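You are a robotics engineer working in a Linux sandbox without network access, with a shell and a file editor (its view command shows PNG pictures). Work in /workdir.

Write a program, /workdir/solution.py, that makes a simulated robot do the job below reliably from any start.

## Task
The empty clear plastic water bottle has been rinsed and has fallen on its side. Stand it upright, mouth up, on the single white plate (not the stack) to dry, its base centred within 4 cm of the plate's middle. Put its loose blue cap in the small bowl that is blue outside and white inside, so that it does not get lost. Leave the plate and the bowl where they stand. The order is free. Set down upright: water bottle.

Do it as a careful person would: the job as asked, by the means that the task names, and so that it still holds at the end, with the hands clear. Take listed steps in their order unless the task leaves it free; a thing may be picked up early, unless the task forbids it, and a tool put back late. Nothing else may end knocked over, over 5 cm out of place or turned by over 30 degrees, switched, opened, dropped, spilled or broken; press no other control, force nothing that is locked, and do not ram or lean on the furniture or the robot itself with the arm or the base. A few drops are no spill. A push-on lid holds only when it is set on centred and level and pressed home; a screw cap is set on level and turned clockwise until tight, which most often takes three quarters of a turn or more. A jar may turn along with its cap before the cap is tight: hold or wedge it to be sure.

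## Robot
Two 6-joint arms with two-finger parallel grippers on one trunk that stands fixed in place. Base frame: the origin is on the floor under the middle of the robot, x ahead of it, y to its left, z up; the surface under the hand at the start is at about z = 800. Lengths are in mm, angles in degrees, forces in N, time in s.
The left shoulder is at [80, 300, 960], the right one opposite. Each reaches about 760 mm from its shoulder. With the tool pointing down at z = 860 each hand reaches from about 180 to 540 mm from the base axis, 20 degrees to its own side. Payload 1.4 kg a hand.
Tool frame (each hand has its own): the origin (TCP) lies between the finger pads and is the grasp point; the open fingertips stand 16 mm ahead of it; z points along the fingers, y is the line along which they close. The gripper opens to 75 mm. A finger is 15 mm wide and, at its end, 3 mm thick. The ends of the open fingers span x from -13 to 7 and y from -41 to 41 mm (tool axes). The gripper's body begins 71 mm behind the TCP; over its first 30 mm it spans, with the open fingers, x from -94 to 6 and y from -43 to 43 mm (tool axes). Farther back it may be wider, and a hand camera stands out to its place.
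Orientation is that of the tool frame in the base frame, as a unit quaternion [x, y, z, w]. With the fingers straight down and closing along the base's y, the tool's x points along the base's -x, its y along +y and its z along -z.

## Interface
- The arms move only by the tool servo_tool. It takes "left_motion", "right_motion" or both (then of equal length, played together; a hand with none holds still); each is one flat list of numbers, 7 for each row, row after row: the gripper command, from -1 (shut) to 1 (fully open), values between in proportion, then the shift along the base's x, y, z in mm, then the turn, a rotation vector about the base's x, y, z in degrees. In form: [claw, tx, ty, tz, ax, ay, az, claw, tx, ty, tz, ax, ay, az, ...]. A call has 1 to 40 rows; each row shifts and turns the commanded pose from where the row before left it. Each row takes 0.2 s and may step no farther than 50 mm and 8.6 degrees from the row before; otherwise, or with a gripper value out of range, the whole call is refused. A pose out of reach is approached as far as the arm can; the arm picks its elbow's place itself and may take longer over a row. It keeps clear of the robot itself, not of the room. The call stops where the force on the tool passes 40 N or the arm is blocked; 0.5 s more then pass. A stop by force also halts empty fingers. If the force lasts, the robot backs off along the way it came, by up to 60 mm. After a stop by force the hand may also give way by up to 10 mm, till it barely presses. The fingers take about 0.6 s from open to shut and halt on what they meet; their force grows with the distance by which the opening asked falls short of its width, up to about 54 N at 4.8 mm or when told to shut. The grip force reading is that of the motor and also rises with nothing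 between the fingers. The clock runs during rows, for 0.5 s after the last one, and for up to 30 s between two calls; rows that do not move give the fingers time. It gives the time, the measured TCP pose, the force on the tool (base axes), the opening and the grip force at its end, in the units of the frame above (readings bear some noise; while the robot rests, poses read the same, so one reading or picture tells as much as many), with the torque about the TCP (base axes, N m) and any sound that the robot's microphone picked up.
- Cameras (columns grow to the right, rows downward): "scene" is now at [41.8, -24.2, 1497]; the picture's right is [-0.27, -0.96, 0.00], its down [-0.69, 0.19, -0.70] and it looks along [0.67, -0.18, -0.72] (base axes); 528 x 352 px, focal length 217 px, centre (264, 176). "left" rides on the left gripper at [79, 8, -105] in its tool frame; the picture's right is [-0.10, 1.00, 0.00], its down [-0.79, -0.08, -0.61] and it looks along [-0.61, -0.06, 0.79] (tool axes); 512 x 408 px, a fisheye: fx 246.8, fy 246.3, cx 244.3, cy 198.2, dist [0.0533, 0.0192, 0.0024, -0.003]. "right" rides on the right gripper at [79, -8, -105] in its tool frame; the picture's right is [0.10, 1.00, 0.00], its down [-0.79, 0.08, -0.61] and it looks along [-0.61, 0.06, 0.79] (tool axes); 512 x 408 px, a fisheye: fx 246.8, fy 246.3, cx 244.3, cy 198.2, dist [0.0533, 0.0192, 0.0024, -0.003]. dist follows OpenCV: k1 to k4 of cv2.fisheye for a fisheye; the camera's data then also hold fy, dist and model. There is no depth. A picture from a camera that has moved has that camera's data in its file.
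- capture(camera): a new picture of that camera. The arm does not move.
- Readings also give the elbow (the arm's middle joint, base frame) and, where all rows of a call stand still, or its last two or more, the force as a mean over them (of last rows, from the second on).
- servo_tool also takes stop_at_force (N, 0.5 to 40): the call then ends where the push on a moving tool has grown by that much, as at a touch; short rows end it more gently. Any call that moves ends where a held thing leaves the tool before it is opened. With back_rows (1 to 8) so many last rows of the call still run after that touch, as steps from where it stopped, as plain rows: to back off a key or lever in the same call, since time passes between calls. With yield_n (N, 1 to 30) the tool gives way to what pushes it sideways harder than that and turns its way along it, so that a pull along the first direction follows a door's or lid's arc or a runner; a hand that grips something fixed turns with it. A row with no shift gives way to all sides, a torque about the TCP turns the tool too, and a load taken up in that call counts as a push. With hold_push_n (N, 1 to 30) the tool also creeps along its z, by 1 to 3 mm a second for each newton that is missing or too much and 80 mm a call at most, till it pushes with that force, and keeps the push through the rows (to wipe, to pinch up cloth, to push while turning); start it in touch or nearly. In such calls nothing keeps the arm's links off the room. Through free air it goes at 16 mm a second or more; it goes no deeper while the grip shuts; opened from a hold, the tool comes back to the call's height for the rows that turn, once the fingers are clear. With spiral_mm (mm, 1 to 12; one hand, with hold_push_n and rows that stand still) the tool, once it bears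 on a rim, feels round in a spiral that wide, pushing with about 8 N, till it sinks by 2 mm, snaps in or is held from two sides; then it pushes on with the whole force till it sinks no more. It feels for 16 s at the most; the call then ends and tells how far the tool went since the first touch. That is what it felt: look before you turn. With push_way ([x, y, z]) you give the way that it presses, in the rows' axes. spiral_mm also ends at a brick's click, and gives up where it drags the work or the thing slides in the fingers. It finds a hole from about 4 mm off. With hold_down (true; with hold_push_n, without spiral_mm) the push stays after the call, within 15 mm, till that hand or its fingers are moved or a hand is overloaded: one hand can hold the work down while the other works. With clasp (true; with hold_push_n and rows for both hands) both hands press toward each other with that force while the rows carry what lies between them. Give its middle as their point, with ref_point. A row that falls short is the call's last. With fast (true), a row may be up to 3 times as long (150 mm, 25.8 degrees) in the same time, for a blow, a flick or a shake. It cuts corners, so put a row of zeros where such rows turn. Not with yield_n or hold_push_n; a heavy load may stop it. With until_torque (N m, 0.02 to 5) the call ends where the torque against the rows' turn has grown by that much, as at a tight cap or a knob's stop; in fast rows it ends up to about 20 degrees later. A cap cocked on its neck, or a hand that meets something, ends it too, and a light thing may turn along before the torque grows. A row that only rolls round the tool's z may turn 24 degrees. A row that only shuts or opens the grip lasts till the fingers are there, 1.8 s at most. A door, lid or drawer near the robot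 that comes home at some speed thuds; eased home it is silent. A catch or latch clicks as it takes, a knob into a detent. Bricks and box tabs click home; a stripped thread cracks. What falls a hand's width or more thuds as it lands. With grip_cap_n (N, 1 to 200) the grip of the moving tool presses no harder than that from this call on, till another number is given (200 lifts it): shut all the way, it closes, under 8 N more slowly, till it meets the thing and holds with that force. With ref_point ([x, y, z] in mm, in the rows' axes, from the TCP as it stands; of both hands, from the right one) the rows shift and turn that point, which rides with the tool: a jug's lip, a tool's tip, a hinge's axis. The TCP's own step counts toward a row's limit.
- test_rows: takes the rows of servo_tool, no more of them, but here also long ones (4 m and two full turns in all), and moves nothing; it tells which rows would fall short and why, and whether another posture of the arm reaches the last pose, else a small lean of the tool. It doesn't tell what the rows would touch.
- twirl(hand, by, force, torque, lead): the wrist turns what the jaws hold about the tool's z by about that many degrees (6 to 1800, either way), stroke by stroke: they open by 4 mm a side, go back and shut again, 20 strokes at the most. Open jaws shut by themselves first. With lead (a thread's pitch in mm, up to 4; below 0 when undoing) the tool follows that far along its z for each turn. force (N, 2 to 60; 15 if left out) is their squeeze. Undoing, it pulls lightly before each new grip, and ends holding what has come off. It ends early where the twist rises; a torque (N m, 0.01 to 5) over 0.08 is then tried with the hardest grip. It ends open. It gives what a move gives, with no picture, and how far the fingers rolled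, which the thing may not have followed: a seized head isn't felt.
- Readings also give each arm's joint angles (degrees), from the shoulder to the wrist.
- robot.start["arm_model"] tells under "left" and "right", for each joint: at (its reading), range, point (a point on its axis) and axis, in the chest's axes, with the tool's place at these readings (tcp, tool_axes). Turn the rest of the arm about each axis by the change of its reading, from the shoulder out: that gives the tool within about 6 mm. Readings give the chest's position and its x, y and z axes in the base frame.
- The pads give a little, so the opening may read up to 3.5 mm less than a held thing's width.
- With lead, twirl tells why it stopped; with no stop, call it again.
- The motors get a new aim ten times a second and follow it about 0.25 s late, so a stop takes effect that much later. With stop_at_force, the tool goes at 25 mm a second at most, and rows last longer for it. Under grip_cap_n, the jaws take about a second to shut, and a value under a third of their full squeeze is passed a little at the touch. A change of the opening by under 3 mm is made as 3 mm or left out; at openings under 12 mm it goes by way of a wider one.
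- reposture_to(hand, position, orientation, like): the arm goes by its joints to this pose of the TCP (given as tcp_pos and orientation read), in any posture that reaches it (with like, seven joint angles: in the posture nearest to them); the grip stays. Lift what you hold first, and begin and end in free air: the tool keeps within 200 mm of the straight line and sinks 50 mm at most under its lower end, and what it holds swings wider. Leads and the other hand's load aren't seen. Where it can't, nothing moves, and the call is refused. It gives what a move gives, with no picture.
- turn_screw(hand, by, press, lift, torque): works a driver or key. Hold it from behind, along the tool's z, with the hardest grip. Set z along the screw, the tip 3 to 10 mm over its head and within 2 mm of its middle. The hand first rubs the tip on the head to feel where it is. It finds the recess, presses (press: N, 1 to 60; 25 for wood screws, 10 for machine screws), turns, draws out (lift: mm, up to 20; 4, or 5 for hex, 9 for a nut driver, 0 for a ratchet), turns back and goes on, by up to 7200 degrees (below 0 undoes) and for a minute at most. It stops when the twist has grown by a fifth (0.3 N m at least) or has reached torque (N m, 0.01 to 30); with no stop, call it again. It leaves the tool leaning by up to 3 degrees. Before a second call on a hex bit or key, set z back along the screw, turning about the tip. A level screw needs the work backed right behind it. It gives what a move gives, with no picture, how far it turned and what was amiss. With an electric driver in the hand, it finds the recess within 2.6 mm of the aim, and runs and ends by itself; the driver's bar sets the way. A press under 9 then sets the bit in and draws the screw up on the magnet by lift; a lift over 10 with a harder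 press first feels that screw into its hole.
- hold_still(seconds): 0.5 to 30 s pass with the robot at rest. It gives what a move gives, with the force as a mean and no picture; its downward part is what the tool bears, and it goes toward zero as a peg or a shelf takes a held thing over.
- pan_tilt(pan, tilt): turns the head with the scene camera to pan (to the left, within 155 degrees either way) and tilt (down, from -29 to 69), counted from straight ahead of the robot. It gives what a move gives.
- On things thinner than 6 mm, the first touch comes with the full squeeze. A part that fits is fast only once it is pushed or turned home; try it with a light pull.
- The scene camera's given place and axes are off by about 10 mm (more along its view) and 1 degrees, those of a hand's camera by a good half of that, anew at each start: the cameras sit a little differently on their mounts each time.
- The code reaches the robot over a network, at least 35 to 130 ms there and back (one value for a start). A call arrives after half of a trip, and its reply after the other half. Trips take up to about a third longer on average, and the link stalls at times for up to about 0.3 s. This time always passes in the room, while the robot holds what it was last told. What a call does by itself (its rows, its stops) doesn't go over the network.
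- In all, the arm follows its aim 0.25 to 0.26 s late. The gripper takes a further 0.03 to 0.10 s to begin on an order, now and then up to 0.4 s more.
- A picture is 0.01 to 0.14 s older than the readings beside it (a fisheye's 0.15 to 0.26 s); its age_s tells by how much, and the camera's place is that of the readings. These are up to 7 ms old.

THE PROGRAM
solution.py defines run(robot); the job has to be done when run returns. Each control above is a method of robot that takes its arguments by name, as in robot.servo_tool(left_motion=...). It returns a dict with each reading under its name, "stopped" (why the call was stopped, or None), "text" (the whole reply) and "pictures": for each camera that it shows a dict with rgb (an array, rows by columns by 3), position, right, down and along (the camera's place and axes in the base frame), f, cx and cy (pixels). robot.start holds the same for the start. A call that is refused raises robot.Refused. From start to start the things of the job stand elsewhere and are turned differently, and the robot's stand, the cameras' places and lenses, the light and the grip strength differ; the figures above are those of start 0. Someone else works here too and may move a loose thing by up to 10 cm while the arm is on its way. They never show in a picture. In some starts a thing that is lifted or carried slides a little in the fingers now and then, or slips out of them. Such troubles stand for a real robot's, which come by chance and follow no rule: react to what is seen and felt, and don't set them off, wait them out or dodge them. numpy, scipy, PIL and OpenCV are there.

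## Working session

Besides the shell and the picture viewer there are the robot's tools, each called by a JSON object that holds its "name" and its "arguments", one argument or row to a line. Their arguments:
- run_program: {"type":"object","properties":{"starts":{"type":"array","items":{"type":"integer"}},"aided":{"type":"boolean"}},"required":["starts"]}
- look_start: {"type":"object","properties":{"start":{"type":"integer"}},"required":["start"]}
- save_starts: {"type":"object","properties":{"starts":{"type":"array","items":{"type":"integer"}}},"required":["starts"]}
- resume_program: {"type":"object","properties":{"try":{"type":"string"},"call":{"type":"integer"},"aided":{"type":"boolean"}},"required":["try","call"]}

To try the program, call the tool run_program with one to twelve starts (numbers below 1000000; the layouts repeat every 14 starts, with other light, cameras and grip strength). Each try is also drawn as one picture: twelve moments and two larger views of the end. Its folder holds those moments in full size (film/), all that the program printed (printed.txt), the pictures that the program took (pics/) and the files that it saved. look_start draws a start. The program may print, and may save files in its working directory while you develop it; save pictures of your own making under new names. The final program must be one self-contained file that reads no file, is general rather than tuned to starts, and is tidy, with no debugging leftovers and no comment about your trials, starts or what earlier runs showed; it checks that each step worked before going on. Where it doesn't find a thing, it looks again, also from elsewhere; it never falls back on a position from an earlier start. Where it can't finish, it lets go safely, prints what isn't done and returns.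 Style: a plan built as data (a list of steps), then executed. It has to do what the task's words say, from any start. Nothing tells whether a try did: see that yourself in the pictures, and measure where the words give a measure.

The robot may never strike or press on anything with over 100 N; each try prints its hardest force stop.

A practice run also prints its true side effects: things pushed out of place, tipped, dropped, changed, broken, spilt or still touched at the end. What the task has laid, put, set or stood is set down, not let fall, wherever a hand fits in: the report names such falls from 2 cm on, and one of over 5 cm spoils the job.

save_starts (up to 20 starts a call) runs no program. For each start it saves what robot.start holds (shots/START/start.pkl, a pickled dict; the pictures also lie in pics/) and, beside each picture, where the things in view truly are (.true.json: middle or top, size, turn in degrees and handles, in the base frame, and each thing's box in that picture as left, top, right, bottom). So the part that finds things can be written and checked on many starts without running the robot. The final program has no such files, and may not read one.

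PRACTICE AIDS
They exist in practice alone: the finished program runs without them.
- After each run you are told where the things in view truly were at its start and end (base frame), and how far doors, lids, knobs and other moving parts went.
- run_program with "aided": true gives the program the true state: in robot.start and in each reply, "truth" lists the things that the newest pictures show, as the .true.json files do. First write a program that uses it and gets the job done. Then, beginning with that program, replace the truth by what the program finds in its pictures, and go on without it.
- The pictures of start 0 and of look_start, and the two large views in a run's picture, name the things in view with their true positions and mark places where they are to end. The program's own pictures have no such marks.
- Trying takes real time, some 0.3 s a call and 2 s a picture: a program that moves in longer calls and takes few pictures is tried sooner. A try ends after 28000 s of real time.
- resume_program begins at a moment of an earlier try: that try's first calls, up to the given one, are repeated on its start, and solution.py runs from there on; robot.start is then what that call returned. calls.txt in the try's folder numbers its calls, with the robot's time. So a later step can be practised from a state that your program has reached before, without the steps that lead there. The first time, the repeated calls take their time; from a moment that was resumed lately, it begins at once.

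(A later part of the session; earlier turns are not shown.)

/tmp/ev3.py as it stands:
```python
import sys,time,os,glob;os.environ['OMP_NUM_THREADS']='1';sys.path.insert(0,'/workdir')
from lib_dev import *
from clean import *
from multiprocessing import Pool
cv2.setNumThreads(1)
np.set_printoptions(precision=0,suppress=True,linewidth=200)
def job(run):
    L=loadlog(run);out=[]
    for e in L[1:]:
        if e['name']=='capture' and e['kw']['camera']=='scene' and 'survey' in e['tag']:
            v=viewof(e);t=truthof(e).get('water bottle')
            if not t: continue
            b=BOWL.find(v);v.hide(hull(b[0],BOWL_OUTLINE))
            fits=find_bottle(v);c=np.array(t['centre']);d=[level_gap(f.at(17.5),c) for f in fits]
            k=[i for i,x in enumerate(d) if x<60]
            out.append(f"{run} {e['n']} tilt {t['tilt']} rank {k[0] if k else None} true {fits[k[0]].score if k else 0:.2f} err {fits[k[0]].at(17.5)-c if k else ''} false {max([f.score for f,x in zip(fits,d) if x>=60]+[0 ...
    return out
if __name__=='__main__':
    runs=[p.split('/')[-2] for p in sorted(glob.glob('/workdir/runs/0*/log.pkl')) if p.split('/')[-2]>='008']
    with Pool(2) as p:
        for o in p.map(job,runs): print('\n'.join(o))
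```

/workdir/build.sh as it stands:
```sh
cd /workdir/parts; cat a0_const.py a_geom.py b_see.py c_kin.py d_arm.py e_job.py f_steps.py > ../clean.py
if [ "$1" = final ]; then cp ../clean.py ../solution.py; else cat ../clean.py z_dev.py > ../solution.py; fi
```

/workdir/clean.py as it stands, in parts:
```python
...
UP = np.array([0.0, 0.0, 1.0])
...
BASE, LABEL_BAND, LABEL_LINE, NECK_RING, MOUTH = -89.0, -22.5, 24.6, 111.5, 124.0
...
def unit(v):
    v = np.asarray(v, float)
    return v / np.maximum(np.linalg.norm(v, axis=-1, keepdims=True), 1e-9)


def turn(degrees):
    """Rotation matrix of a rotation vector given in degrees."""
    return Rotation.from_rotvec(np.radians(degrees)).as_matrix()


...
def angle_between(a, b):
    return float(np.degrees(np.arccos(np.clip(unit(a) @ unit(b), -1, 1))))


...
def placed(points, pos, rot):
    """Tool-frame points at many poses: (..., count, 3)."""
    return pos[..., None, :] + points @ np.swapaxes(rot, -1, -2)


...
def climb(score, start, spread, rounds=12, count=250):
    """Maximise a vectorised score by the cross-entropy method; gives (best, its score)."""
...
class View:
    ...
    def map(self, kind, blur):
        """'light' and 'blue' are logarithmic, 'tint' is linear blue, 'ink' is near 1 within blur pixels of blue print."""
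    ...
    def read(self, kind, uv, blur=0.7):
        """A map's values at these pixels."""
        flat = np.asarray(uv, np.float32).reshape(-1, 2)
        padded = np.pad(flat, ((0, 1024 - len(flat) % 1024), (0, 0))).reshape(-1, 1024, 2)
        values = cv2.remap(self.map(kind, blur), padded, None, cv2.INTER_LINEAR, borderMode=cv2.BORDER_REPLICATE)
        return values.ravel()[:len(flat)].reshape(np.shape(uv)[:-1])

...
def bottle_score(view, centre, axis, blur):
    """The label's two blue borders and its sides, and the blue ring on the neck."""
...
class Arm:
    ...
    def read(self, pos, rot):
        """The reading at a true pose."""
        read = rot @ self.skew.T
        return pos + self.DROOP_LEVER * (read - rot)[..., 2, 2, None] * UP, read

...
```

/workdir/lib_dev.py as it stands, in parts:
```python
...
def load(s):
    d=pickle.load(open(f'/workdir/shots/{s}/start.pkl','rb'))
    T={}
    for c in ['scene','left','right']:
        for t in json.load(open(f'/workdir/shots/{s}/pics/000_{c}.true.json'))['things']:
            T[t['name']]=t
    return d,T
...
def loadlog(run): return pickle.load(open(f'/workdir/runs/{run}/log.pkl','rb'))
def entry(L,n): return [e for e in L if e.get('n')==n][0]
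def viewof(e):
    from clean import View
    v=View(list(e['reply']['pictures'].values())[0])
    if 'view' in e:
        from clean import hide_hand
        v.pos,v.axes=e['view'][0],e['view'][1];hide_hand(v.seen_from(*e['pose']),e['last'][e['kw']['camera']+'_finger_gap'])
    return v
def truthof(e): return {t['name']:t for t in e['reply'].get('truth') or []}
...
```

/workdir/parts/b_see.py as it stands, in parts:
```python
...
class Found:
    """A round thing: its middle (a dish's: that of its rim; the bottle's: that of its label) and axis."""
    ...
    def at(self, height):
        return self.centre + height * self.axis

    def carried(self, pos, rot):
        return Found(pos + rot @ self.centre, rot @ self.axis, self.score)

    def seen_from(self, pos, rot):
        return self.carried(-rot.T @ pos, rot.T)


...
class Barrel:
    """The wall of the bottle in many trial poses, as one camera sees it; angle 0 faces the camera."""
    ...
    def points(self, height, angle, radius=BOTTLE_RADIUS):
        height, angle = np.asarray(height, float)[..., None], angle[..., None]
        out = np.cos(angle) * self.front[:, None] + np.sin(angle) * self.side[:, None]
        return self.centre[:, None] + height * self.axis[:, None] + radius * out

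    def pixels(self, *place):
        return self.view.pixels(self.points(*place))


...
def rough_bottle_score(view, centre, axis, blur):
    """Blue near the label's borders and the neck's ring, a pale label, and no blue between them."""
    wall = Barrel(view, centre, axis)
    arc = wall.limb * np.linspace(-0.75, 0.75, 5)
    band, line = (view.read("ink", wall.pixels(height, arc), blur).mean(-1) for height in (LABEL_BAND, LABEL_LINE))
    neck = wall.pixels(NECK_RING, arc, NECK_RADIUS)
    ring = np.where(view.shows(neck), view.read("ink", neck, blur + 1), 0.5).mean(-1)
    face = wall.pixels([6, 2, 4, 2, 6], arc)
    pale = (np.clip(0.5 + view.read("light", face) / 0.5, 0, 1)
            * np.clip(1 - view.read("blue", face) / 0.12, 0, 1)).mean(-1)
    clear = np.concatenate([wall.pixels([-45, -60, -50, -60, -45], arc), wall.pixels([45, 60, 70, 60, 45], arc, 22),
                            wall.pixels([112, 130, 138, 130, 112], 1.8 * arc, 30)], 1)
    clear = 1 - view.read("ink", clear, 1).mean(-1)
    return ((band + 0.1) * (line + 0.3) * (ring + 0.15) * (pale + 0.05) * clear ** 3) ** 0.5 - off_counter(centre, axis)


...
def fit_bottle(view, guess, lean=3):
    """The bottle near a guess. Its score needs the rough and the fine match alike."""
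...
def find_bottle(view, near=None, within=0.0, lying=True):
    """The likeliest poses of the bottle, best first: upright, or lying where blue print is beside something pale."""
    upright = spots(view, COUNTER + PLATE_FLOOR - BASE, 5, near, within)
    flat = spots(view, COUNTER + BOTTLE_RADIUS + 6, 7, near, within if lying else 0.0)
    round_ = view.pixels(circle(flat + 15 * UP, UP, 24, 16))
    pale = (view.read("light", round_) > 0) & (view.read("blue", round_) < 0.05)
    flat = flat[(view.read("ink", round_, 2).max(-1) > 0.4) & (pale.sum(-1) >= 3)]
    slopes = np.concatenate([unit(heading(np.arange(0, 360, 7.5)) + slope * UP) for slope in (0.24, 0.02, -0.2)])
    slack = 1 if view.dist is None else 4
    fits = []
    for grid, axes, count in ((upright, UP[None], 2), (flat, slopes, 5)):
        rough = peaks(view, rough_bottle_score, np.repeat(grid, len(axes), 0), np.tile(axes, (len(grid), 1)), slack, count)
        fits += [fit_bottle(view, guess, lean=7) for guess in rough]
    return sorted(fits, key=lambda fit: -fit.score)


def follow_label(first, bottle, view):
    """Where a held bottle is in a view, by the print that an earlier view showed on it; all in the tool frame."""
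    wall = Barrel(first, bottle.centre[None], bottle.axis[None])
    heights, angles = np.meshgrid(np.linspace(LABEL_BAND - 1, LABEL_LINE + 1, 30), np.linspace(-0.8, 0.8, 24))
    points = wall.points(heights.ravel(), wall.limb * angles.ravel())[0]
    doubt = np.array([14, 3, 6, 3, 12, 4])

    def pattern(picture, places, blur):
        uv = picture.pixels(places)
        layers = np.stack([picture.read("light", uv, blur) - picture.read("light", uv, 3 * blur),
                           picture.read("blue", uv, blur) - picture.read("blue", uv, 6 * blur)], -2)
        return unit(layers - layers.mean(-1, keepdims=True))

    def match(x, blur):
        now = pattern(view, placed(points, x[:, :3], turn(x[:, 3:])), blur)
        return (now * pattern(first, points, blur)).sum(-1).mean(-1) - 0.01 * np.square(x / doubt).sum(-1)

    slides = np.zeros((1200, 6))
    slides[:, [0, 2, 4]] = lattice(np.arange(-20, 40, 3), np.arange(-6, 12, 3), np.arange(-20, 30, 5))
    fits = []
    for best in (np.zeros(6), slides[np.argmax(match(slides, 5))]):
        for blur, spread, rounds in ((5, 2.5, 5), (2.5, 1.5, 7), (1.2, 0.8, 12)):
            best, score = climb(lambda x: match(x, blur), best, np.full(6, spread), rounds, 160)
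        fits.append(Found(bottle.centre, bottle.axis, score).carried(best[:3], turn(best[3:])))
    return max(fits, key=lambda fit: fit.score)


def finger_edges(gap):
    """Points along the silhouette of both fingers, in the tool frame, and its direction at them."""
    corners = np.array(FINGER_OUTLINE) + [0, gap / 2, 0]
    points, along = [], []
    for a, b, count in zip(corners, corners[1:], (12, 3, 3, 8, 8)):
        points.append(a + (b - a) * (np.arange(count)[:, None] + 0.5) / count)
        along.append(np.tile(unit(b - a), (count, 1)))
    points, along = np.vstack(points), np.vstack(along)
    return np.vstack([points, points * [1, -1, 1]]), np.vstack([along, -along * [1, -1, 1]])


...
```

View /tmp/m.png

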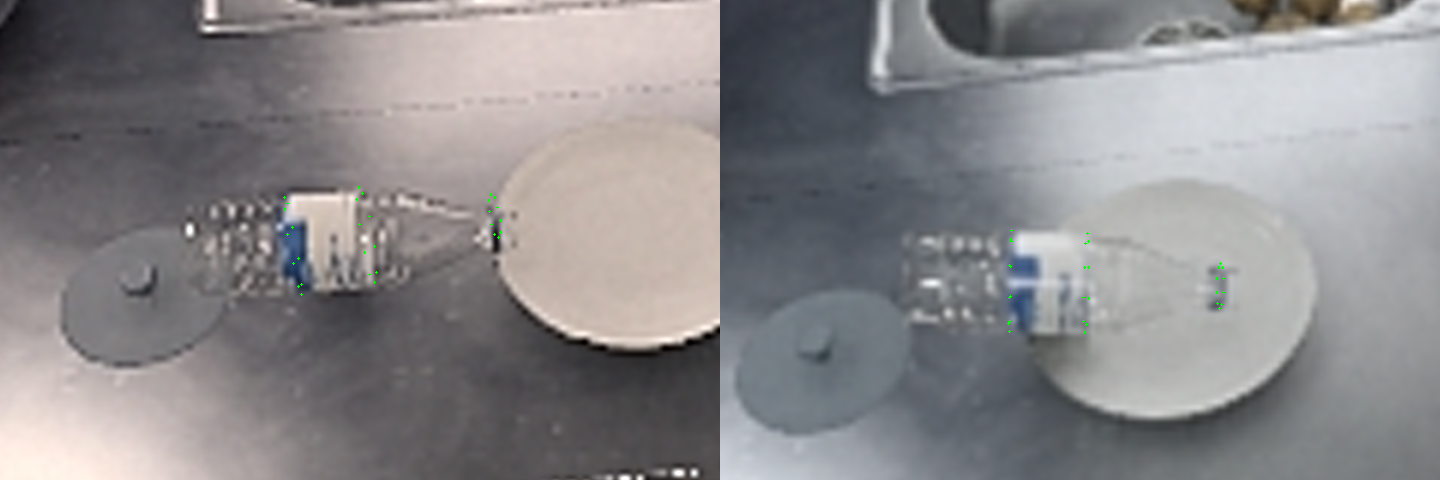

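```bash
cd /workdir && python3 - <<'E'
s=open('parts/b_see.py').read()
s=s.replace("(flat, slopes, 5)):","(flat, slopes, 8)):").replace("(ring + 0.15)","(ring + 0.25)").replace("(pale + 0.05) * clear ** 3) ** 0.5","(pale + 0.05) * clear ** 3) ** 0.5")
a=s.index('def follow_label');b=s.index('def finger_edges')
s=s[:a]+'''def follow_label(first, bottle, view):
    """Where a held bottle is in a view, by the print that an earlier view showed on it; all in the tool frame.

    Between the fingers it can slide along itself, slide outwards, roll and swing, but hardly move sideways.
    """
    wall = Barrel(first, bottle.centre[None], bottle.axis[None])
    heights, angles = np.meshgrid(np.linspace(LABEL_BAND - 1, LABEL_LINE + 1, 30), np.linspace(-0.8, 0.8, 24))
    label = wall.points(heights.ravel(), wall.limb * angles.ravel())[0]
    pivot = bottle.at(-bottle.centre @ bottle.axis)
    doubt = np.array([14, 2.5, 10, 20, 12, 3])

    def moves(x):
        rot = turn(x[..., 3:] * [0, 1, 1]) @ turn(x[..., 3:4] * bottle.axis)
        return pivot + x[..., :3] - rot @ pivot, rot

    def pattern(picture, places, blur):
        uv = picture.pixels(places)
        layers = np.stack([picture.read("light", uv, blur) - picture.read("light", uv, 3 * blur),
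                           picture.read("blue", uv, blur) - picture.read("blue", uv, 6 * blur)], -2)
        return unit(layers - layers.mean(-1, keepdims=True))

    def match(x, blur, points=label):
        now = pattern(view, placed(points, *moves(x)), blur)
        return (now * pattern(first, points, blur)).sum(-1).mean(-1) - 0.01 * np.square(x / doubt).sum(-1)

    slides = np.array(list(product(range(-18, 40, 3), [0], range(-4, 21, 4), range(-36, 37, 9), range(-18, 25, 6), [0])))
    likeliest = slides[np.argsort(-match(slides, 5, label[::7]))[[0, 5, 20]]]
    fits = []
    for best in (np.zeros(6), *likeliest):
        for blur, spread, rounds in ((5, 0.25, 5), (2.5, 0.15, 7), (1.2, 0.08, 12)):
            best, score = climb(lambda x: match(x, blur), best, spread * np.minimum(doubt + 3, 15), rounds, 120)
        fits.append(Found(bottle.centre, bottle.axis, score).carried(*moves(best)))
    return max(fits, key=lambda fit: fit.score)


'''+s[b:]
open('parts/b_see.py','w').write(s)
E
sh build.sh; python3 /tmp/ev3.py | awk '$6!="0" || $8<0.5'
cat > /tmp/ev4.py <<'E'
import sys,time,os;os.environ['OMP_NUM_THREADS']='1';sys.path.insert(0,'/workdir')
from lib_dev import *
from clean import *
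from multiprocessing import Pool
cv2.setNumThreads(1)
np.set_printoptions(precision=1,suppress=True,linewidth=200)
free,held=pickle.load(open('/tmp/set.pkl','rb'))
def job(i):
    e=held[i];r=e['ref'];v0=viewof(r);b=fit_bottle(v0,Found(**r['room']['bottle']))
    t=time.time();f=follow_label(v0.seen_from(*r['pose']),b.seen_from(*r['pose']),viewof(e).seen_from(*e['pose']));t=time.time()-t
    return e['run'],e['n'],f.score,angle_between(f.carried(*e['pose']).axis,UP),e['truth']['tilt'],f.at(22),np.degrees(f.axis[1:]),t,b.seen_from(*r['pose']).at(22)
if __name__=='__main__':
    with Pool(2) as p: R=p.map(job,range(len(held)))
    a=np.array([(r[2],r[3]-r[4],r[7]) for r in R]);print(np.quantile(a[:,0],[0,.05,.5]).round(2).tolist(),a[:,1].mean(),a[:,1].std(),a[:,2].mean())
    for r in R:
        if r[2]<0.6 or abs(r[3]-r[4])>2.5 or np.linalg.norm(r[5]-r[8])>7: print(r[0],r[1],'%.2f tilt %.1f/%d'%r[2:5],r[5],r[6],r[8])
E
python3 /tmp/ev4.py
```

```text
008_start1 48 tilt 103 rank 0 true 0.49 err [-1.  4. -4.] false 0.14
009_start20 4 tilt 91 rank 0 true 0.46 err [3. 5. 3.] false 0.14
010_start29 4 tilt 103 rank 0 true 0.21 err [-25.   8.  -9.] false 0.15
010_start35 64 tilt 106 rank 0 true 0.44 err [12.  7.  0.] false 0.13
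[0.1, 0.53, 0.66] -1.1684337527071966 4.047090187159349 1.1892339709927053
008_start0 64 0.83 tilt 84.8/89 [-5.2 -0.4  5.2] [  0.6 -16.3] [-1.7  0.1  5.1]
008_start1 71 0.66 tilt 1.3/4 [-2.8  0.3  4. ] [ -0.4 -13.9] [-0.6  1.2  4.7]
008_start1 75 0.66 tilt 1.4/4 [-3.   0.5  4.1] [ -0.4 -13.9] [-0.6  1.2  4.7]
008_start5 46 0.67 tilt 82.6/86 [-3.1  0.   8.3] [  1.4 -14.8] [ 1.2 -0.8  4.6]
008_start5 49 0.51 tilt 2.0/2 [-1.  -0.5  6.3] [  1.6 -13.4] [ 1.2 -0.8  4.6]
008_start5 53 0.52 tilt 3.7/2 [-1.1 -0.2  6.3] [  1.8 -14. ] [ 1.2 -0.8  4.6]
008_start5 61 0.52 tilt 3.9/2 [-1.2 -0.2  6.2] [  1.6 -13.2] [ 1.2 -0.8  4.6]
009_start16 53 0.66 tilt 4.1/1 [-0.6 -2.6 -0.3] [ -0.7 -14.9] [0.6 1.2 4.5]
009_start16 64 0.64 tilt 3.4/0 [-1.  -2.2  0.3] [ -1.1 -12.2] [0.6 1.2 4.5]
009_start19 48 0.58 tilt 1.8/3 [-4.9 -0.7  9.3] [  0.4 -12.4] [-0.2 -2.2  6.9]
009_start19 51 0.59 tilt 1.1/1 [-5.5 -0.9  9.7] [  0.3 -13. ] [-0.2 -2.2  6.9]
009_start19 61 0.60 tilt 1.1/0 [-4.7 -0.5  9. ] [ -0.  -11.5] [-0.2 -2.2  6.9]
009_start20 59 0.56 tilt 3.0/4 [-3.3 -1.9  6.2] [ -0.2 -13.7] [-0.9 -3.6  6.6]
009_start20 62 0.55 tilt 1.2/1 [-3.1 -1.9  6.3] [ -0.2 -13.4] [-0.9 -3.6  6.6]
009_start20 72 0.53 tilt 2.1/0 [-3.  -1.7  6.1] [  0.1 -13.7] [-0.9 -3.6  6.6]
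009_start21 44 0.81 tilt 103.5/106 [-2.5  1.   2.4] [ -0.6 -14.4] [-2.1 -1.7  6.5]
009_start22 75 0.69 tilt 2.6/0 [-4.8 -1.3  9.9] [ -0.4 -14.1] [-0.6 -1.   7.3]
009_start26 54 0.10 tilt 55.9/81 [ 1.2 -1.7 19.1] [-0.5  2. ] [ 0.3 -1.6  7.2]
009_start26 56 0.14 tilt 57.6/81 [-2.5 -2.9  5.3] [ -0.4 -14.7] [ 0.3 -1.6  7.2]
009_start26 58 0.28 tilt 60.0/81 [-4.5 -0.4 13.5] [ -1.2 -30.9] [ 0.3 -1.6  7.2]
009_start26 60 0.35 tilt 62.5/81 [-3.5 -1.9 45.1] [  1.7 -29. ] [ 0.3 -1.6  7.2]
009_start26 89 0.67 tilt 0.8/4 [-5.4 -1.9  9.8] [  1.4 -14.2] [-0.5 -2.2  6.2]
009_start27 44 0.76 tilt 89.1/92 [-2.7 -1.4  5.9] [ -1.2 -14.5] [-0.6  0.8  4.4]
009_start27 46 0.56 tilt 2.6/1 [-3.4 -1.6  6.2] [ -0.5 -14.8] [-0.6  0.8  4.4]
009_start27 49 0.55 tilt 1.0/2 [-1.8 -1.6  5.6] [ -1.  -12.7] [-0.6  0.8  4.4]
009_start27 59 0.53 tilt 0.5/1 [-1.9 -1.6  6.1] [ -1.  -12.6] [-0.6  0.8  4.4]
010_start22 50 0.63 tilt 5.5/3 [-4.4 -2.1  9.1] [ -1.9 -14.4] [-0.4  0.4  4.4]
010_start26 47 0.87 tilt 103.2/104 [-16.2  -0.2  -3.7] [  1.4 -20.3] [-13.8  -1.9   3.2]
010_start26 49 0.74 tilt 0.6/2 [-19.7  -1.1  -2.2] [  1.  -21.1] [-13.8  -1.9   3.2]
010_start26 60 0.74 tilt 0.0/2 [-19.3  -0.9  -2.5] [  0.8 -20.4] [-13.8  -1.9   3.2]
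010_start29 54 0.90 tilt 100.4/103 [-2.  -0.2 13.2] [ 0.1 10.1] [ 3.6 -3.9  9.8]
010_start29 56 0.85 tilt 86.5/90 [-0.9  0.6 12.1] [ 0.6 10. ] [ 3.6 -3.9  9.8]
010_start30 45 0.60 tilt 0.5/3 [-2.7 -1.9  8.8] [  0.1 -14.2] [-0.9 -0.1  6.4]
010_start30 48 0.59 tilt 4.2/1 [-3.2 -1.9  8.7] [  0.  -14.6] [-0.9 -0.1  6.4]
010_start30 58 0.58 tilt 5.3/1 [-3.3 -2.2  8.9] [ -0.3 -13.6] [-0.9 -0.1  6.4]
010_start33 44 0.78 tilt 82.6/86 [-2.8 -0.9  4.4] [  0.3 -14.4] [-0.2  0.1  5.6]
010_start33 46 0.58 tilt 0.9/4 [-4.   0.3  4.4] [  0.8 -14. ] [-0.2  0.1  5.6]
010_start33 49 0.57 tilt 1.0/3 [-4.2  0.3  4.2] [  1.  -14.5] [-0.2  0.1  5.6]
010_start33 58 0.59 tilt 2.1/2 [-3.4  0.2  4.5] [  0.9 -13.7] [-0.2  0.1  5.6]
010_start34 49 0.87 tilt 86.1/91 [-7.  -1.7  7.4] [ -0.2 -17. ] [-1.5 -0.8  7. ]
010_start34 51 0.64 tilt 4.3/7 [-8.3 -1.8 11.7] [ -0.2 -15.1] [-1.5 -0.8  7. ]
010_start34 54 0.64 tilt 1.4/3 [-7.3 -0.5 11.9] [  0.  -14.2] [-1.5 -0.8  7. ]
010_start34 62 0.65 tilt 0.1/2 [-7.4 -1.  12.3] [ -0.3 -14.2] [-1.5 -0.8  7. ]
010_start35 90 0.76 tilt 91.8/89 [42.6 -0.5 10.1] [-0.1  0.4] [43.4  0.9  5. ]
010_start35 123 0.62 tilt 1.9/3 [-1.4  1.1 21.4] [ -0.8 -11.6] [-2.2 -2.4  4.1]
010_start35 126 0.63 tilt 9.7/9 [-0.3  0.7 20.9] [ -0.8 -10. ] [-2.2 -2.4  4.1]
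010_start35 128 0.64 tilt 8.6/8 [ 0.1  1.1 20.9] [-0.7 -9.6] [-2.2 -2.4  4.1]
010_start35 130 0.63 tilt 11.8/12 [-0.   0.9 21. ] [ -0.5 -10. ] [-2.2 -2.4  4.1]
010_start35 134 0.63 tilt 12.4/12 [-0.4  0.7 21. ] [ -0.5 -10.1] [-2.2 -2.4  4.1]
010_start35 175 0.70 tilt 2.9/0 [-0.2  0.1 15.1] [ -0.9 -15.6] [-3.3  0.  11.3]
010_start35 180 0.64 tilt 2.4/6 [ 0.4 -0.3 13.1] [ -0.6 -16.6] [-3.3  0.  11.3]
010_start35 189 0.64 tilt 1.8/5 [ 0.4 -0.3 13. ] [ -0.9 -16.2] [-3.3  0.  11.3]
010_start39 47 0.63 tilt 2.7/4 [-6.7 -1.3  8.6] [ -1.1 -13.3] [-1.  -4.1  5.3]
```

```bash
cd /workdir && cat > /tmp/ev5.py <<'E'
import sys,time,os;os.environ['OMP_NUM_THREADS']='1';sys.path.insert(0,'/workdir')
from lib_dev import *
import clean
from clean import *
clean.off_counter=lambda c,a:0
from multiprocessing import Pool
cv2.setNumThreads(1)
np.set_printoptions(precision=1,suppress=True,linewidth=200)
free,held=pickle.load(open('/tmp/set.pkl','rb'))
held=[e for e in held if not (e['run']=='009_start26' and 53<e['n']<62)]
def follow(first, bottle, view, start, P):
    wall = Barrel(first, bottle.centre[None], bottle.axis[None])
    heights, angles = np.meshgrid(np.linspace(LABEL_BAND - P.get('lo',1), LABEL_LINE + P.get('hi',1), 30), np.linspace(-1, 1, 24)*P.get('w',0.8))
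    label = wall.points(heights.ravel(), wall.limb * angles.ravel())[0]
    pivot = bottle.at(-bottle.centre @ bottle.axis)
    doubt = np.array([14, 2.5, 10, 20, P.get('sl',12), 3])
    def moves(x):
        rot = turn(x[..., 3:] * [0, 1, 1]) @ turn(x[..., 3:4] * bottle.axis)
        return pivot + x[..., :3] - rot @ pivot, rot
    def pattern(picture, places, blur):
        uv = picture.pixels(places)
        layers = np.stack([picture.read("light", uv, blur) - picture.read("light", uv, 3 * blur),
                           picture.read(P.get('c','blue'), uv, blur) - picture.read(P.get('c','blue'), uv, P.get('hb',6) * blur)], -2)
        return unit(layers - layers.mean(-1, keepdims=True))
    def match(x, blur, points=label):
        p,r=moves(x);s=- 0.01 * np.square(x / doubt).sum(-1)
        if P.get('pat',1): s=s+(pattern(view, placed(points, p,r), blur) * pattern(first, points, blur)).sum(-1).mean(-1)
        if P.get('model'): s=s+P['model']*bottle_score(view,p+r@bottle.centre,r@bottle.axis,min(blur,1.6)*0.7)
        return s
    best=start
    for blur, spread, rounds in ((5, 0.25, 5), (2.5, 0.15, 7), (P.get('b',1.2), 0.08, P.get('r',12))):
        best, score = climb(lambda x: match(x, blur), best, spread * np.minimum(doubt + 3, 15), rounds, 120)
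    return Found(bottle.centre, bottle.axis, score).carried(*moves(best))
REF={}
def job(a):
    i,P=a;e=held[i];r=e['ref'];v0=viewof(r);k=(r['run'],r['n'])
    if k not in REF: REF[k]=fit_bottle(v0,Found(**r['room']['bottle']))
    b=REF[k];start=np.array([1,2,16,0,0,0.]) if e['run']=='010_start35' and 122<e['n']<140 else np.zeros(6)
    f=max((follow(v0.seen_from(*r['pose']),b.seen_from(*r['pose']),viewof(e).seen_from(*e['pose']),s,P) for s in ([start+[0,0,0,20,0,0],start-[0,0,0,20,0,0]] if start.any() else [start])),key=lambda f:f.score)
    return f.score,angle_between(f.carried(*e['pose']).axis,UP)-e['truth']['tilt'],e['truth']['tilt'],np.degrees(f.axis[2]-b.seen_from(*r['pose']).axis[2])
if __name__=='__main__':
    with Pool(2) as p:
      for P in sys.argv[1:]:
        a=np.array(p.map(job,[(i,eval(f'dict({P})')) for i in range(len(held))]));l=a[:,2]>45
        print(P,'| score',np.quantile(a[:,0],[0,.5]).round(2).tolist(),'lying %.1f+-%.1f max %.1f dslant %.1f+-%.1f | up %.1f+-%.1f max %.1f dslant %.1f+-%.1f'%tuple(x for m in (l,~l) for x in (a[m,1].mean(),a[m,1].std(),abs(a[m,1]).max(),a[m,3].mean(),a[m,3].std())),flush=True)
E
python3 /tmp/ev5.py "" "sl=4" "sl=0.3" "pat=0,model=1" "model=0.5" "model=1" "r=25" "lo=3,hi=3" "lo=-2,hi=0" "c='tint',hb=3" "w=0.65"
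```

```text
 | score [0.51, 0.66] lying -1.7+-1.5 max 5.1 dslant -1.7+-1.2 | up -0.2+-1.7 max 4.3 dslant -1.3+-1.4
sl=4 | score [0.51, 0.66] lying -1.4+-1.3 max 4.3 dslant -1.4+-1.0 | up -0.2+-1.5 max 4.1 dslant -1.0+-1.1
sl=0.3 | score [0.5, 0.65] lying -0.0+-0.7 max 2.1 dslant -0.1+-0.0 | up 0.0+-0.9 max 3.0 dslant -0.0+-0.0
pat=0,model=1 | score [0.35, 0.47] lying -0.4+-2.2 max 7.5 dslant -0.3+-2.0 | up 0.5+-1.6 max 6.1 dslant 0.3+-2.0
model=0.5 | score [0.64, 0.86] lying -1.8+-2.0 max 5.0 dslant -1.8+-1.7 | up -0.0+-1.4 max 4.1 dslant -0.7+-1.9
model=1 | score [0.7, 1.07] lying -1.4+-2.1 max 6.1 dslant -1.4+-1.9 | up 0.2+-1.5 max 5.4 dslant -0.1+-2.0
r=25 | score [0.51, 0.66] lying -1.7+-1.5 max 5.1 dslant -1.7+-1.2 | up -0.2+-1.7 max 4.4 dslant -1.3+-1.4
lo=3,hi=3 | score [0.42, 0.62] lying -1.7+-1.5 max 5.1 dslant -1.7+-1.3 | up -0.1+-1.6 max 4.1 dslant -0.9+-1.7
lo=-2,hi=0 | score [0.64, 0.75] lying -1.7+-1.3 max 4.5 dslant -1.8+-1.2 | up 0.0+-1.5 max 3.9 dslant -0.8+-1.4
c='tint',hb=3 | score [0.45, 0.64] lying -1.7+-1.4 max 5.0 dslant -1.7+-1.1 | up 0.2+-2.0 max 4.4 dslant -1.7+-1.3
w=0.65 | score [0.52, 0.71] lying -0.3+-1.4 max 4.8 dslant -0.4+-1.2 | up 0.1+-1.3 max 5.5 dslant 0.3+-1.6
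```

```bash
cd /workdir && python3 - <<'E'
s=open('/tmp/ev5.py').read()
s=s.replace("s=- 0.01 * np.square(x / doubt).sum(-1)","s=- 0.01 * np.square(x / doubt).sum(-1)-P.get('st',0)*np.tanh(np.abs(x[:,4])/P.get('sw',3))")
open('/tmp/ev5.py','w').write(s)
E
python3 /tmp/ev5.py "w=0.65,lo=-2,hi=0" "w=0.65,lo=-2,hi=0,st=0.02" "w=0.65,lo=-2,hi=0,st=0.04" "w=0.65,lo=-1,hi=1,st=0.03" "w=0.55,lo=-2,hi=0,st=0.03"
```

```text
w=0.65,lo=-2,hi=0 | score [0.45, 0.8] lying -0.4+-1.4 max 4.3 dslant -0.5+-1.2 | up 0.1+-1.3 max 5.3 dslant 0.1+-1.5
w=0.65,lo=-2,hi=0,st=0.02 | score [0.44, 0.8] lying -0.2+-1.1 max 3.9 dslant -0.2+-0.6 | up -0.1+-0.9 max 3.1 dslant -0.1+-0.5
w=0.65,lo=-2,hi=0,st=0.04 | score [0.45, 0.8] lying -0.0+-0.9 max 3.0 dslant -0.1+-0.4 | up 0.0+-0.8 max 3.0 dslant 0.0+-0.1
w=0.65,lo=-1,hi=1,st=0.03 | score [0.56, 0.77] lying -0.0+-0.9 max 2.7 dslant -0.1+-0.3 | up -0.1+-0.9 max 2.9 dslant -0.1+-0.4
w=0.55,lo=-2,hi=0,st=0.03 | score [0.43, 0.85] lying -0.1+-0.8 max 2.1 dslant -0.1+-0.2 | up 0.0+-1.0 max 3.8 dslant -0.2+-0.8
```

```bash
cd /workdir && python3 - <<'E'
s=open('parts/b_see.py').read()
s=s.replace("np.linspace(LABEL_BAND - 1, LABEL_LINE + 1, 30), np.linspace(-0.8, 0.8, 24))","np.linspace(LABEL_BAND + 1, LABEL_LINE + 1, 30), np.linspace(-0.65, 0.65, 24))")
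s=s.replace('''        return (now * pattern(first, points, blur)).sum(-1).mean(-1) - 0.01 * np.square(x / doubt).sum(-1)
''','''        unlikely = 0.01 * np.square(x / doubt).sum(-1) + 0.03 * np.tanh(np.abs(x[:, 4]) / 3)
        return (now * pattern(first, points, blur)).sum(-1).mean(-1) - unlikely
''')
open('parts/b_see.py','w').write(s)
E
sh build.sh; python3 /tmp/ev4.py
cat > /tmp/ev6.py <<'E'
import sys,time,os;os.environ['OMP_NUM_THREADS']='1';sys.path.insert(0,'/workdir')
from lib_dev import *
from clean import *
from multiprocessing import Pool
cv2.setNumThreads(1)
np.set_printoptions(precision=1,suppress=True,linewidth=200)
free,held=pickle.load(open('/tmp/set.pkl','rb'))
held=[e for e in held if not (e['run']=='009_start26' and 53<e['n']<62)][::5]
D=[(0,0,0,5),(0,0,0,-8),(0,0,0,12),(0,0,0,-16),(25,0,0,0),(-12,0,0,0),(0,14,25,0),(10,8,-20,10),(30,3,0,20)]
def job(i):
    e=held[i];r=e['ref'];v0=viewof(r);b=fit_bottle(v0,Found(**r['room']['bottle'])).seen_from(*r['pose']);v0=v0.seen_from(*r['pose']);v=viewof(e).seen_from(*e['pose'])
    f=follow_label(v0,b,v);out=[];pv=b.at(-b.centre@b.axis)
    for dx,dz,roll,sw in D:
        R=turn([0,-sw,0])@turn(-roll*b.axis);p=pv-R@pv-[dx,0,dz]
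        g=follow_label(v0.carried(p,R),b.carried(p,R),v);out.append((angle_between(g.axis,f.axis),np.linalg.norm(g.at(BASE)-f.at(BASE)),g.score))
    return out
if __name__=='__main__':
    with Pool(2) as p: a=np.array(p.map(job,range(len(held))))
    for k,d in enumerate(D): print(d,'angle',np.quantile(a[:,k,0],[.5,.9,1]),'base',np.quantile(a[:,k,1],[.5,.9,1]),'score',np.quantile(a[:,k,2],[0,.5]).round(2).tolist())
E
python3 /tmp/ev6.py
```

```text
[0.14, 0.65, 0.76] -0.6680624022345559 4.191821301043343 1.30208141838803
009_start16 64 0.76 tilt 3.0/0 [-1.2 -1.6  0.9] [ -1.  -11.8] [0.6 1.2 4.5]
009_start26 54 0.14 tilt 43.0/81 [ 7.4 -3.  21.9] [  0.8 -10.9] [ 0.3 -1.6  7.2]
009_start26 56 0.20 tilt 61.8/81 [33.1 -2.1  8.3] [ -2.1 -10.6] [ 0.3 -1.6  7.2]
009_start26 58 0.29 tilt 58.7/81 [-4.9 -0.9 14. ] [  0.4 -31.7] [ 0.3 -1.6  7.2]
009_start26 60 0.40 tilt 75.8/81 [ 5.1 -1.7 31.3] [ -3.1 -17.6] [ 0.3 -1.6  7.2]
010_start26 47 0.91 tilt 104.3/104 [-15.6  -0.3  -3.7] [  1.3 -19. ] [-13.8  -1.9   3.2]
010_start26 49 0.83 tilt 2.7/2 [-17.8  -0.9  -2.9] [  0.8 -19. ] [-13.8  -1.9   3.2]
010_start26 60 0.84 tilt 1.5/2 [-18.   -0.9  -3.1] [  0.8 -19.1] [-13.8  -1.9   3.2]
010_start29 56 0.86 tilt 86.4/90 [-1.4  0.2 12.6] [0.5 9.8] [ 3.6 -3.9  9.8]
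010_start35 123 0.73 tilt 1.6/3 [-1.9  0.5 22. ] [ -0.6 -11.8] [-2.2 -2.4  4.1]
010_start35 126 0.73 tilt 7.8/9 [-1.8  0.3 21.3] [ -0.6 -11.8] [-2.2 -2.4  4.1]
010_start35 128 0.72 tilt 6.4/8 [-1.7  0.7 21.4] [ -0.7 -11.8] [-2.2 -2.4  4.1]
010_start35 130 0.74 tilt 9.9/12 [-1.5  0.3 21.4] [ -0.6 -11.8] [-2.2 -2.4  4.1]
010_start35 134 0.74 tilt 10.7/12 [-1.7  0.2 21.5] [ -0.6 -11.8] [-2.2 -2.4  4.1]
(0, 0, 0, 5) angle [1.7 5.  5.2] base [ 3.8 11.5 16.1] score [0.54, 0.74]
(0, 0, 0, -8) angle [1.1 1.8 3. ] base [2.4 4.1 6.3] score [0.61, 0.74]
(0, 0, 0, 12) angle [1.2 2.1 3.5] base [ 2.9  4.7 10.6] score [0.53, 0.74]
(0, 0, 0, -16) angle [ 0.8  2.1 14.4] base [ 2.   4.6 26.3] score [0.44, 0.73]
(25, 0, 0, 0) angle [0.1 0.2 0.7] base [0.2 0.5 2.7] score [0.62, 0.74]
(-12, 0, 0, 0) angle [0.1 0.2 0.9] base [0.1 0.3 1.9] score [0.63, 0.76]
(0, 14, 25, 0) angle [0.1 0.3 0.8] base [0.1 0.4 0.8] score [0.61, 0.74]
(10, 8, -20, 10) angle [1.  2.7 3.1] base [2.4 6.5 7. ] score [0.51, 0.71]
(30, 3, 0, 20) angle [ 2.8 18.6 20.4] base [ 6.6 42.9 50.3] score [0.39, 0.65]
```

```bash
cd /workdir && cat >> /tmp/ev4.py <<'E'
    last=None
    for r,e in zip(R,held):
        k=(r[0],e['ref']['n'])
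        if k!=last: print('\n',k,'ref',r[8],end=' ');last=k
        h=e['kw']['camera'];print('| %.1f %.1f g%.1f'%(r[5][0],r[5][2],e['last'][h+'_finger_gap']),end=' ')
E
python3 /tmp/ev4.py | grep ref | cut -c1-190
```

```text
 ('008_start0', 61) ref [-1.7  0.1  5.1] | -2.1 4.7 g57.4 | -4.4 5.5 g57.4 | -4.3 5.6 g57.4 | -4.9 5.2 g57.4 
 ('008_start1', 58) ref [-0.6  1.2  4.7] | 0.5 0.4 g58.0 | -0.1 2.9 g58.0 | -0.2 3.3 g58.0 | -0.3 2.8 g58.0 | -0.4 2.8 g58.0 
 ('008_start2', 41) ref [-1.4  0.6  6.9] | -1.2 5.6 g61.2 | -1.6 8.0 g61.2 | -2.0 7.9 g61.5 | -2.7 7.6 g61.5 
 ('008_start4', 41) ref [-1.7  0.1  5.8] | -2.9 6.9 g58.3 | -4.4 8.6 g58.3 | -4.3 8.4 g58.3 | -5.0 8.8 g58.3 
 ('008_start5', 43) ref [ 1.2 -0.8  4.6] | 0.8 4.1 g57.7 | 1.6 2.6 g57.0 | 1.7 2.8 g57.0 | 1.3 2.3 g57.0 
 ('008_start6', 45) ref [ 0.3 -0.7  4.3] | -0.5 5.7 g58.9 | -2.4 9.6 g58.9 | -1.3 7.8 g58.9 | -1.5 7.6 g58.9 
 ('009_start14', 43) ref [-1.5 -0.5  5.1] | -2.1 7.2 g59.1 | -3.8 10.4 g59.1 | -3.7 10.7 g59.1 | -4.2 10.6 g59.1 
 ('009_start15', 43) ref [-1.8 -1.8  8.7] | -2.4 8.5 g60.1 | -4.2 10.9 g60.1 | -4.2 10.8 g60.1 | -4.0 10.8 g60.1 
 ('009_start16', 45) ref [0.6 1.2 4.5] | 0.5 2.7 g59.5 | 0.8 0.5 g59.2 | 0.7 0.5 g59.2 | -1.2 0.9 g59.2 
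 ('009_start17', 42) ref [-0.7 -0.5  5.9] | -2.1 6.6 g59.7 | -3.0 10.1 g59.7 | -2.9 9.9 g59.7 | -3.3 10.1 g59.7 
 ('009_start18', 42) ref [-0.3 -3.9  5.3] | -1.3 9.4 g58.7 | -2.1 9.7 g58.7 | -2.4 9.7 g58.7 | -3.0 10.0 g58.7 
 ('009_start19', 43) ref [-0.2 -2.2  6.9] | -1.2 5.6 g58.7 | -4.7 9.9 g58.7 | -5.0 10.2 g58.7 | -5.2 9.8 g58.7 
 ('009_start20', 54) ref [-0.9 -3.6  6.6] | -1.8 3.9 g59.2 | -2.1 5.9 g59.2 | -1.7 5.2 g59.2 | -1.7 5.5 g59.2 
 ('009_start21', 41) ref [-2.1 -1.7  6.5] | -1.0 2.2 g58.6 | -4.0 8.5 g58.6 | -3.5 8.7 g58.5 | -4.8 8.9 g58.5 
 ('009_start22', 69) ref [-0.6 -1.   7.3] | -1.4 7.9 g60.6 | -3.1 9.7 g60.6 | -3.4 9.7 g60.6 | -3.4 10.0 g60.6 
 ('009_start25', 42) ref [-1.5 -1.9  8.1] | -1.8 5.9 g59.5 | -3.8 10.4 g59.2 | -3.6 9.7 g59.2 | -4.1 9.9 g59.5 
 ('009_start26', 44) ref [ 0.3 -1.6  7.2] | -0.4 8.1 g59.6 | 7.4 21.9 g0.0 | 33.1 8.3 g0.0 | -4.9 14.0 g0.0 | 5.1 31.3 g0.0 
 ('009_start26', 80) ref [-0.5 -2.2  6.2] | -0.6 8.1 g58.2 | -2.3 8.6 g60.2 | -2.6 9.3 g59.9 | -4.1 9.7 g59.6 
 ('009_start27', 41) ref [-0.6  0.8  4.4] | -1.1 4.6 g59.7 | -3.0 6.6 g59.7 | -3.0 6.3 g59.7 | -3.2 6.7 g59.7 
 ('010_start22', 42) ref [-0.4  0.4  4.4] | -1.2 7.4 g60.2 | -3.2 9.7 g60.2 | -3.2 9.6 g60.2 | -3.8 9.7 g60.2 
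 ('010_start26', 43) ref [-13.8  -1.9   3.2] | -15.6 -3.7 g59.4 | -17.8 -2.9 g59.4 | -16.3 -2.6 g59.4 | -18.0 -3.1 g59.4 
 ('010_start28', 39) ref [-0.9  0.3  5.6] | -0.8 3.2 g58.8 | -1.2 5.8 g58.8 | -1.4 5.5 g58.8 | -1.7 5.5 g58.8 
 ('010_start29', 51) ref [ 3.6 -3.9  9.8] | 0.8 12.1 g60.5 | -1.4 12.6 g60.5 
 ('010_start29', 86) ref [-4.  -3.1  4.7] | -4.0 1.2 g60.0 | -6.0 4.0 g60.0 | -5.4 4.0 g60.0 | -5.9 4.0 g60.2 
 ('010_start30', 40) ref [-0.9 -0.1  6.4] | -0.8 7.3 g60.7 | -1.0 8.6 g60.7 | -1.2 8.5 g60.7 | -2.0 8.6 g60.7 
 ('010_start31', 41) ref [-0.7 -3.8  4.1] | -1.0 8.2 g59.7 | -2.1 9.5 g59.7 | -2.6 9.3 g59.7 | -2.2 9.9 g59.7 
 ('010_start32', 41) ref [ 0.2 -0.1  7.2] | -0.8 5.2 g58.9 | -2.3 8.5 g58.9 | -1.7 8.2 g58.9 | -2.5 8.1 g58.9 
 ('010_start33', 41) ref [-0.2  0.1  5.6] | -0.8 3.7 g59.0 | -2.8 4.4 g59.0 | -2.9 4.4 g59.0 | -2.9 4.9 g58.8 
 ('010_start34', 46) ref [-1.5 -0.8  7. ] | -3.4 6.2 g59.4 | -6.3 10.8 g58.9 | -6.5 11.8 g58.7 | -6.3 11.8 g58.7 
 ('010_start35', 84) ref [43.4  0.9  5. ] | 42.7 8.8 g58.9 | 43.3 9.4 g58.9 
 ('010_start35', 118) ref [-2.2 -2.4  4.1] | -3.4 5.0 g60.6 | -1.9 22.0 g58.5 | -1.8 21.3 g58.5 | -1.7 21.4 g58.5 | -1.5 21.4 g58.5 | -1.7 21.5 g58.5 
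 ('010_start35', 172) ref [-3.3  0.  11.3] | 1.9 13.6 g59.5 | 2.5 13.4 g59.3 | 1.4 13.3 g59.3 | 1.9 13.1 g59.3 
 ('010_start36', 44) ref [-2.3  3.6  0.7] | -2.7 -0.3 g60.1 | -3.0 -0.7 g59.7 | -3.1 -0.3 g59.7 | -4.0 -0.2 g59.7 
 ('010_start39', 42) ref [-1.  -4.1  5.3] | -3.1 6.8 g59.7 | -5.8 7.9 g59.7 | -5.3 7.9 g59.7 | -5.8 7.7 g59.7 
```

```bash
cd /workdir && sed -n '/^44/,/^54/p' runs/009_start26/trace.txt | cut -c1-220; sed -n 44,52p runs/009_start26/calls.txt; python3 -c "
from lib_dev import *
L=loadlog('009_start26')
for n in (46,47,48,49,50):
    e=entry(L,n);print(n,e['name'],e['tag'],len(e['kw'].get('left_motion',[]))//7,truthof(e).get('water bottle'));print('   ',e['reply'].get('text','')[:300].replace('\n',' | '))
"
```

```text
44   look grasp_bottle skew [ 0.3  0.1 -0.1]
     track bottle 0.67 at [525. 113. 847.] err [ 0.1  0.  -0.6] tilt 106.1/106 hd -88
45 grip 0 -> 59.6 6.9
46 t76 left slide [524. 105. 910.] err [-1.7  2.6 -8.1] 1.3deg slack 16 lean 40 gap 59.6
47   look grasp_bottle skew [-0.4 -0.2 -0.1]
     held bottle 0.87 at [524. 115. 897.] err [ 1.3 -1.1 -0. ] tilt 105.7/107 hd -89 grip [-0.9 -1.4  7.9] slant [ -0.5 -11.9]
   STOP 48 stopped in row 29 (left hand): the held thing left the tool; the commanded pose is now the measured one
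Setback while trying to stand the bottle on the plate: the left arm stopped: stopped in row 29 (left hand): the held thing left the tool; the commanded pose is now the measured one
   STOP 49 stopped in row 24 (left hand): the held thing left the tool; the commanded pose is now the measured one
50 t97 left travel [ 330.  435. 1000.] err [-1.5  0.6 -0.5] 0.3deg slack 13 lean 15 gap 0.0
     hint plate 0.63 at [524.  18. 819.] err [-13.5 -13.4  -0.3]  | plate 0.28 at [ 700. -117.  819.] err [ 161.7 -147.5    0.2]  | plate 0.24 at [547.  64. 820.] err [ 9.3 32.9  1. ] 
     hint bowl 0.91 at [ 519. -314.  867.] err [-14.6  -8.9   9.5]  | bowl 0.91 at [ 525. -319.  859.] err [ -9.2 -13.6   1.8]  | bowl 0.57 at [ 542. -321.  840.] err [  8.4 -15.7 -17.2] 
     hint bottle 0.60 at [511. 126. 852.] err [-14.8 -10.8   2. ] tilt 83.1/81 hd -77 | bottle 0.59 at [515. 127. 847.] err [-10.7  -9.9  -3.2] tilt 83.1/81 hd -77 | bottle 0.59 at [518. 128. 844.] err [-7.9 -9.4 -5.8] t
     hint cap 0.72 at [ 537. -329.  804.] err [  6.1 -22.6 -10.3]  | cap 0.51 at [ 515. -316.  807.] err [-15.8 -10.4  -6.5]  | cap 0.39 at [ 494. -343.  804.] err [-36.6 -37.  -10.3] 
53 t106 left travel [440.  69. 985.] err [-1.6 -0.6 -0.9] 0.3deg slack 44 lean 38 gap 0.0
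54   look bottle_is_on_plate/seek/view_of skew [-0.5  1.3 -1.2]
44 71.2 s capture
45 74.0 s servo_tool
46 76.2 s servo_tool
47 76.2 s capture
48 84.4 s servo_tool
49 90.2 s servo_tool
50 97.0 s servo_tool
51 98.2 s pan_tilt
52 98.3 s capture
46 servo_tool grasp_bottle 8 {'name': 'water bottle', 'centre': [523.0, 116.0, 897.0], 'size': [64.0, 64.0, 213.0], 'yaw': 59.0, 'tilt': 107, 'foot_top_z': [831.0, 963.0]}
    clock: 76.2 | left_tcp_pos: [521.8, 107.8, 902.4] | left_orientation: [0.661, 0.668, 0.341, 0.01] | left_wrist_force: [-0.5, -0.8, -2.1] | left_wrist_torque: [0.0, 0.0, -0.01] | left_finger_gap: 59.6 | left_finger_force: 6.5 | left_joint angles: [38.0, 54.8, 0.0, 55.2, 63.1, 129.3, -53.8] | left_elbow: [245.9, 155.
47 capture grasp_bottle 0 {'name': 'water bottle', 'centre': [523.0, 116.0, 897.0], 'size': [64.0, 64.0, 213.0], 'yaw': 59.0, 'tilt': 107, 'foot_top_z': [831.0, 963.0]}
    taken
48 servo_tool turn_bottle 32 {'name': 'water bottle', 'centre': [527.0, 36.0, 914.0], 'size': [64.0, 64.0, 213.0], 'yaw': -56.0, 'tilt': 4, 'foot_top_z': [805.0, 1023.0]}
    clock: 84.4 | left_tcp_pos: [533.9, 28.5, 975.4] | left_orientation: [0.216, 0.754, -0.158, 0.6] | left_wrist_force: [-0.3, -0.5, 0.3] | left_wrist_torque: [0.01, -0.06, -0.02] | left_finger_gap: 43.1 | left_finger_force: 5.2 | left_joint angles: [29.6, 19.8, 0.0, 116.3, -32.7, 88.9, -1.5] | left_elbow: [155.2, 246
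49 servo_tool recover 32 {'name': 'water bottle', 'centre': [524.0, 137.0, 850.0], 'size': [64.0, 64.0, 213.0], 'yaw': -132.0, 'tilt': 81, 'foot_top_z': [797.0, 904.0]}
    clock: 90.2 | left_tcp_pos: [525.4, 93.1, 931.1] | left_orientation: [0.619, 0.726, 0.275, 0.121] | left_wrist_force: [-1.5, 1.7, 2.8] | left_wrist_torque: [-0.1, 0.04, 0.0] | left_finger_gap: 26.3 | left_finger_force: 0.1 | left_joint angles: [36.8, 46.3, 0.0, 60.1, 55.8, 120.6, -48.9] | left_elbow: [229.3, 174.0,
50 servo_tool outer/survey 31 {'name': 'water bottle', 'centre': [526.0, 137.0, 850.0], 'size': [64.0, 64.0, 213.0], 'yaw': -139.0, 'tilt': 81, 'foot_top_z': [795.0, 905.0]}
    clock: 97.0 | left_tcp_pos: [328.5, 435.6, 999.2] | left_orientation: [-0.189, 0.974, 0.022, 0.125] | left_wrist_force: [-3.2, -1.8, -2.3] | left_wrist_torque: [0.06, 0.0, 0.03] | left_finger_gap: 0.0 | left_finger_force: 5.0 | left_joint angles: [-26.8, 2.5, 0.0, 96.9, 66.1, 88.6, -4.7] | left_elbow: [88.0, 313.9,
```

```bash
cd /workdir && cat > solution.py <<'E'
import numpy as np
from scipy.spatial.transform import Rotation
def run(robot):
    print(list(robot.start.keys()))
    robot.servo_tool(left_motion=[1,0,0,0,0,0,0]*4, grip_cap_n=200)
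    z=Rotation.from_quat(robot.start['left_orientation']).as_matrix()[:,2]
    robot.servo_tool(left_motion=[1,*(-12*z),0,0,0]*6)
E
```

```text
(no output)
```

{"name": "resume_program", "arguments": {
  "try": "009_start26",
  "call": 48,
  "aided": true
}}

```text
start 26: the program ran to its end; ended at 88 s after 2 calls; force stops 0; side effects: none; picture: runs/011_start26/film.png
truly, at the start (base frame, mm): water bottle middle [525.0, 113.0, 848.0], turned 55.0 degrees; side plate middle [538.0, 31.0, 810.0], turned -107.0 degrees; lid middle [450.0, -200.0, 806.0], turned -90.0 degrees; rice bowl middle [534.0, -305.0, 829.0], turned -179.0 degrees; sink stopper middle [530.0, 280.0, 813.0], turned 0.0 degrees; top left unit drawer middle [499.0, 605.0, 689.0], slid to 0.0 (shut 0.0, open 273.0); sesame oil bottle middle [766.0, 491.0, 870.0], turned -30.0 degrees; bottle cap middle [766.0, 491.0, 917.0], turned -30.0 degrees; blue colander middle [801.0, -396.0, 860.0], turned -90.0 degrees; top right unit drawer middle [499.0, -675.0, 688.0], slid to 0.0 (shut 0.0, open 273.0); vinegar bottle middle [821.0, 449.0, 880.0], turned -20.0 degrees
truly, at the end (base frame, mm): water bottle middle [531.0, 42.0, 913.0], turned -55.0 degrees; side plate middle [538.0, 31.0, 810.0], turned -107.0 degrees; lid middle [531.0, -306.0, 814.0], turned -103.0 degrees; rice bowl middle [534.0, -305.0, 829.0], turned -179.0 degrees; sink stopper middle [530.0, 280.0, 813.0], turned 0.0 degrees; top right unit drawer middle [499.0, -675.0, 688.0], slid to 0.0 (shut 0.0, open 273.0)
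truly, parts that move: top left unit drawer slides from 0 (shut) to 273 (open) mm: 0 at the start, 0 to 0 on the way, 0 at the end; top right unit drawer slides from 0 (shut) to 273 (open) mm: 0 at the start, 0 to 0 on the way, 0 at the end; right sink cupboard door turns from 0 (shut) to 108 (open) degrees: 0 at the start, 0 to 0 on the way, 0 at the end; left sink cupboard door turns from 0 (shut) to 108 (open) degrees: 0 at the start, 0 to 0 on the way, 0 at the end
['stopped', 'text', 'clock', 'left_tcp_pos', 'left_orientation', 'left_wrist_force', 'left_wrist_torque', 'left_finger_gap', 'left_finger_force', 'left_joint angles', 'left_elbow', 'right_tcp_pos', 'right_orientation', 'right_wrist_force', 'right_wrist_torque', 'right_finger_gap', 'right_finger_force', 'right_joint angles', 'right_elbow', "left joints allow a turn about the tool's z of", 'chest position', 'chest axes', 'head pan, tilt', 'stopped in row 29 (left hand)', 'truth', 'pictures', 'arm_model']
```

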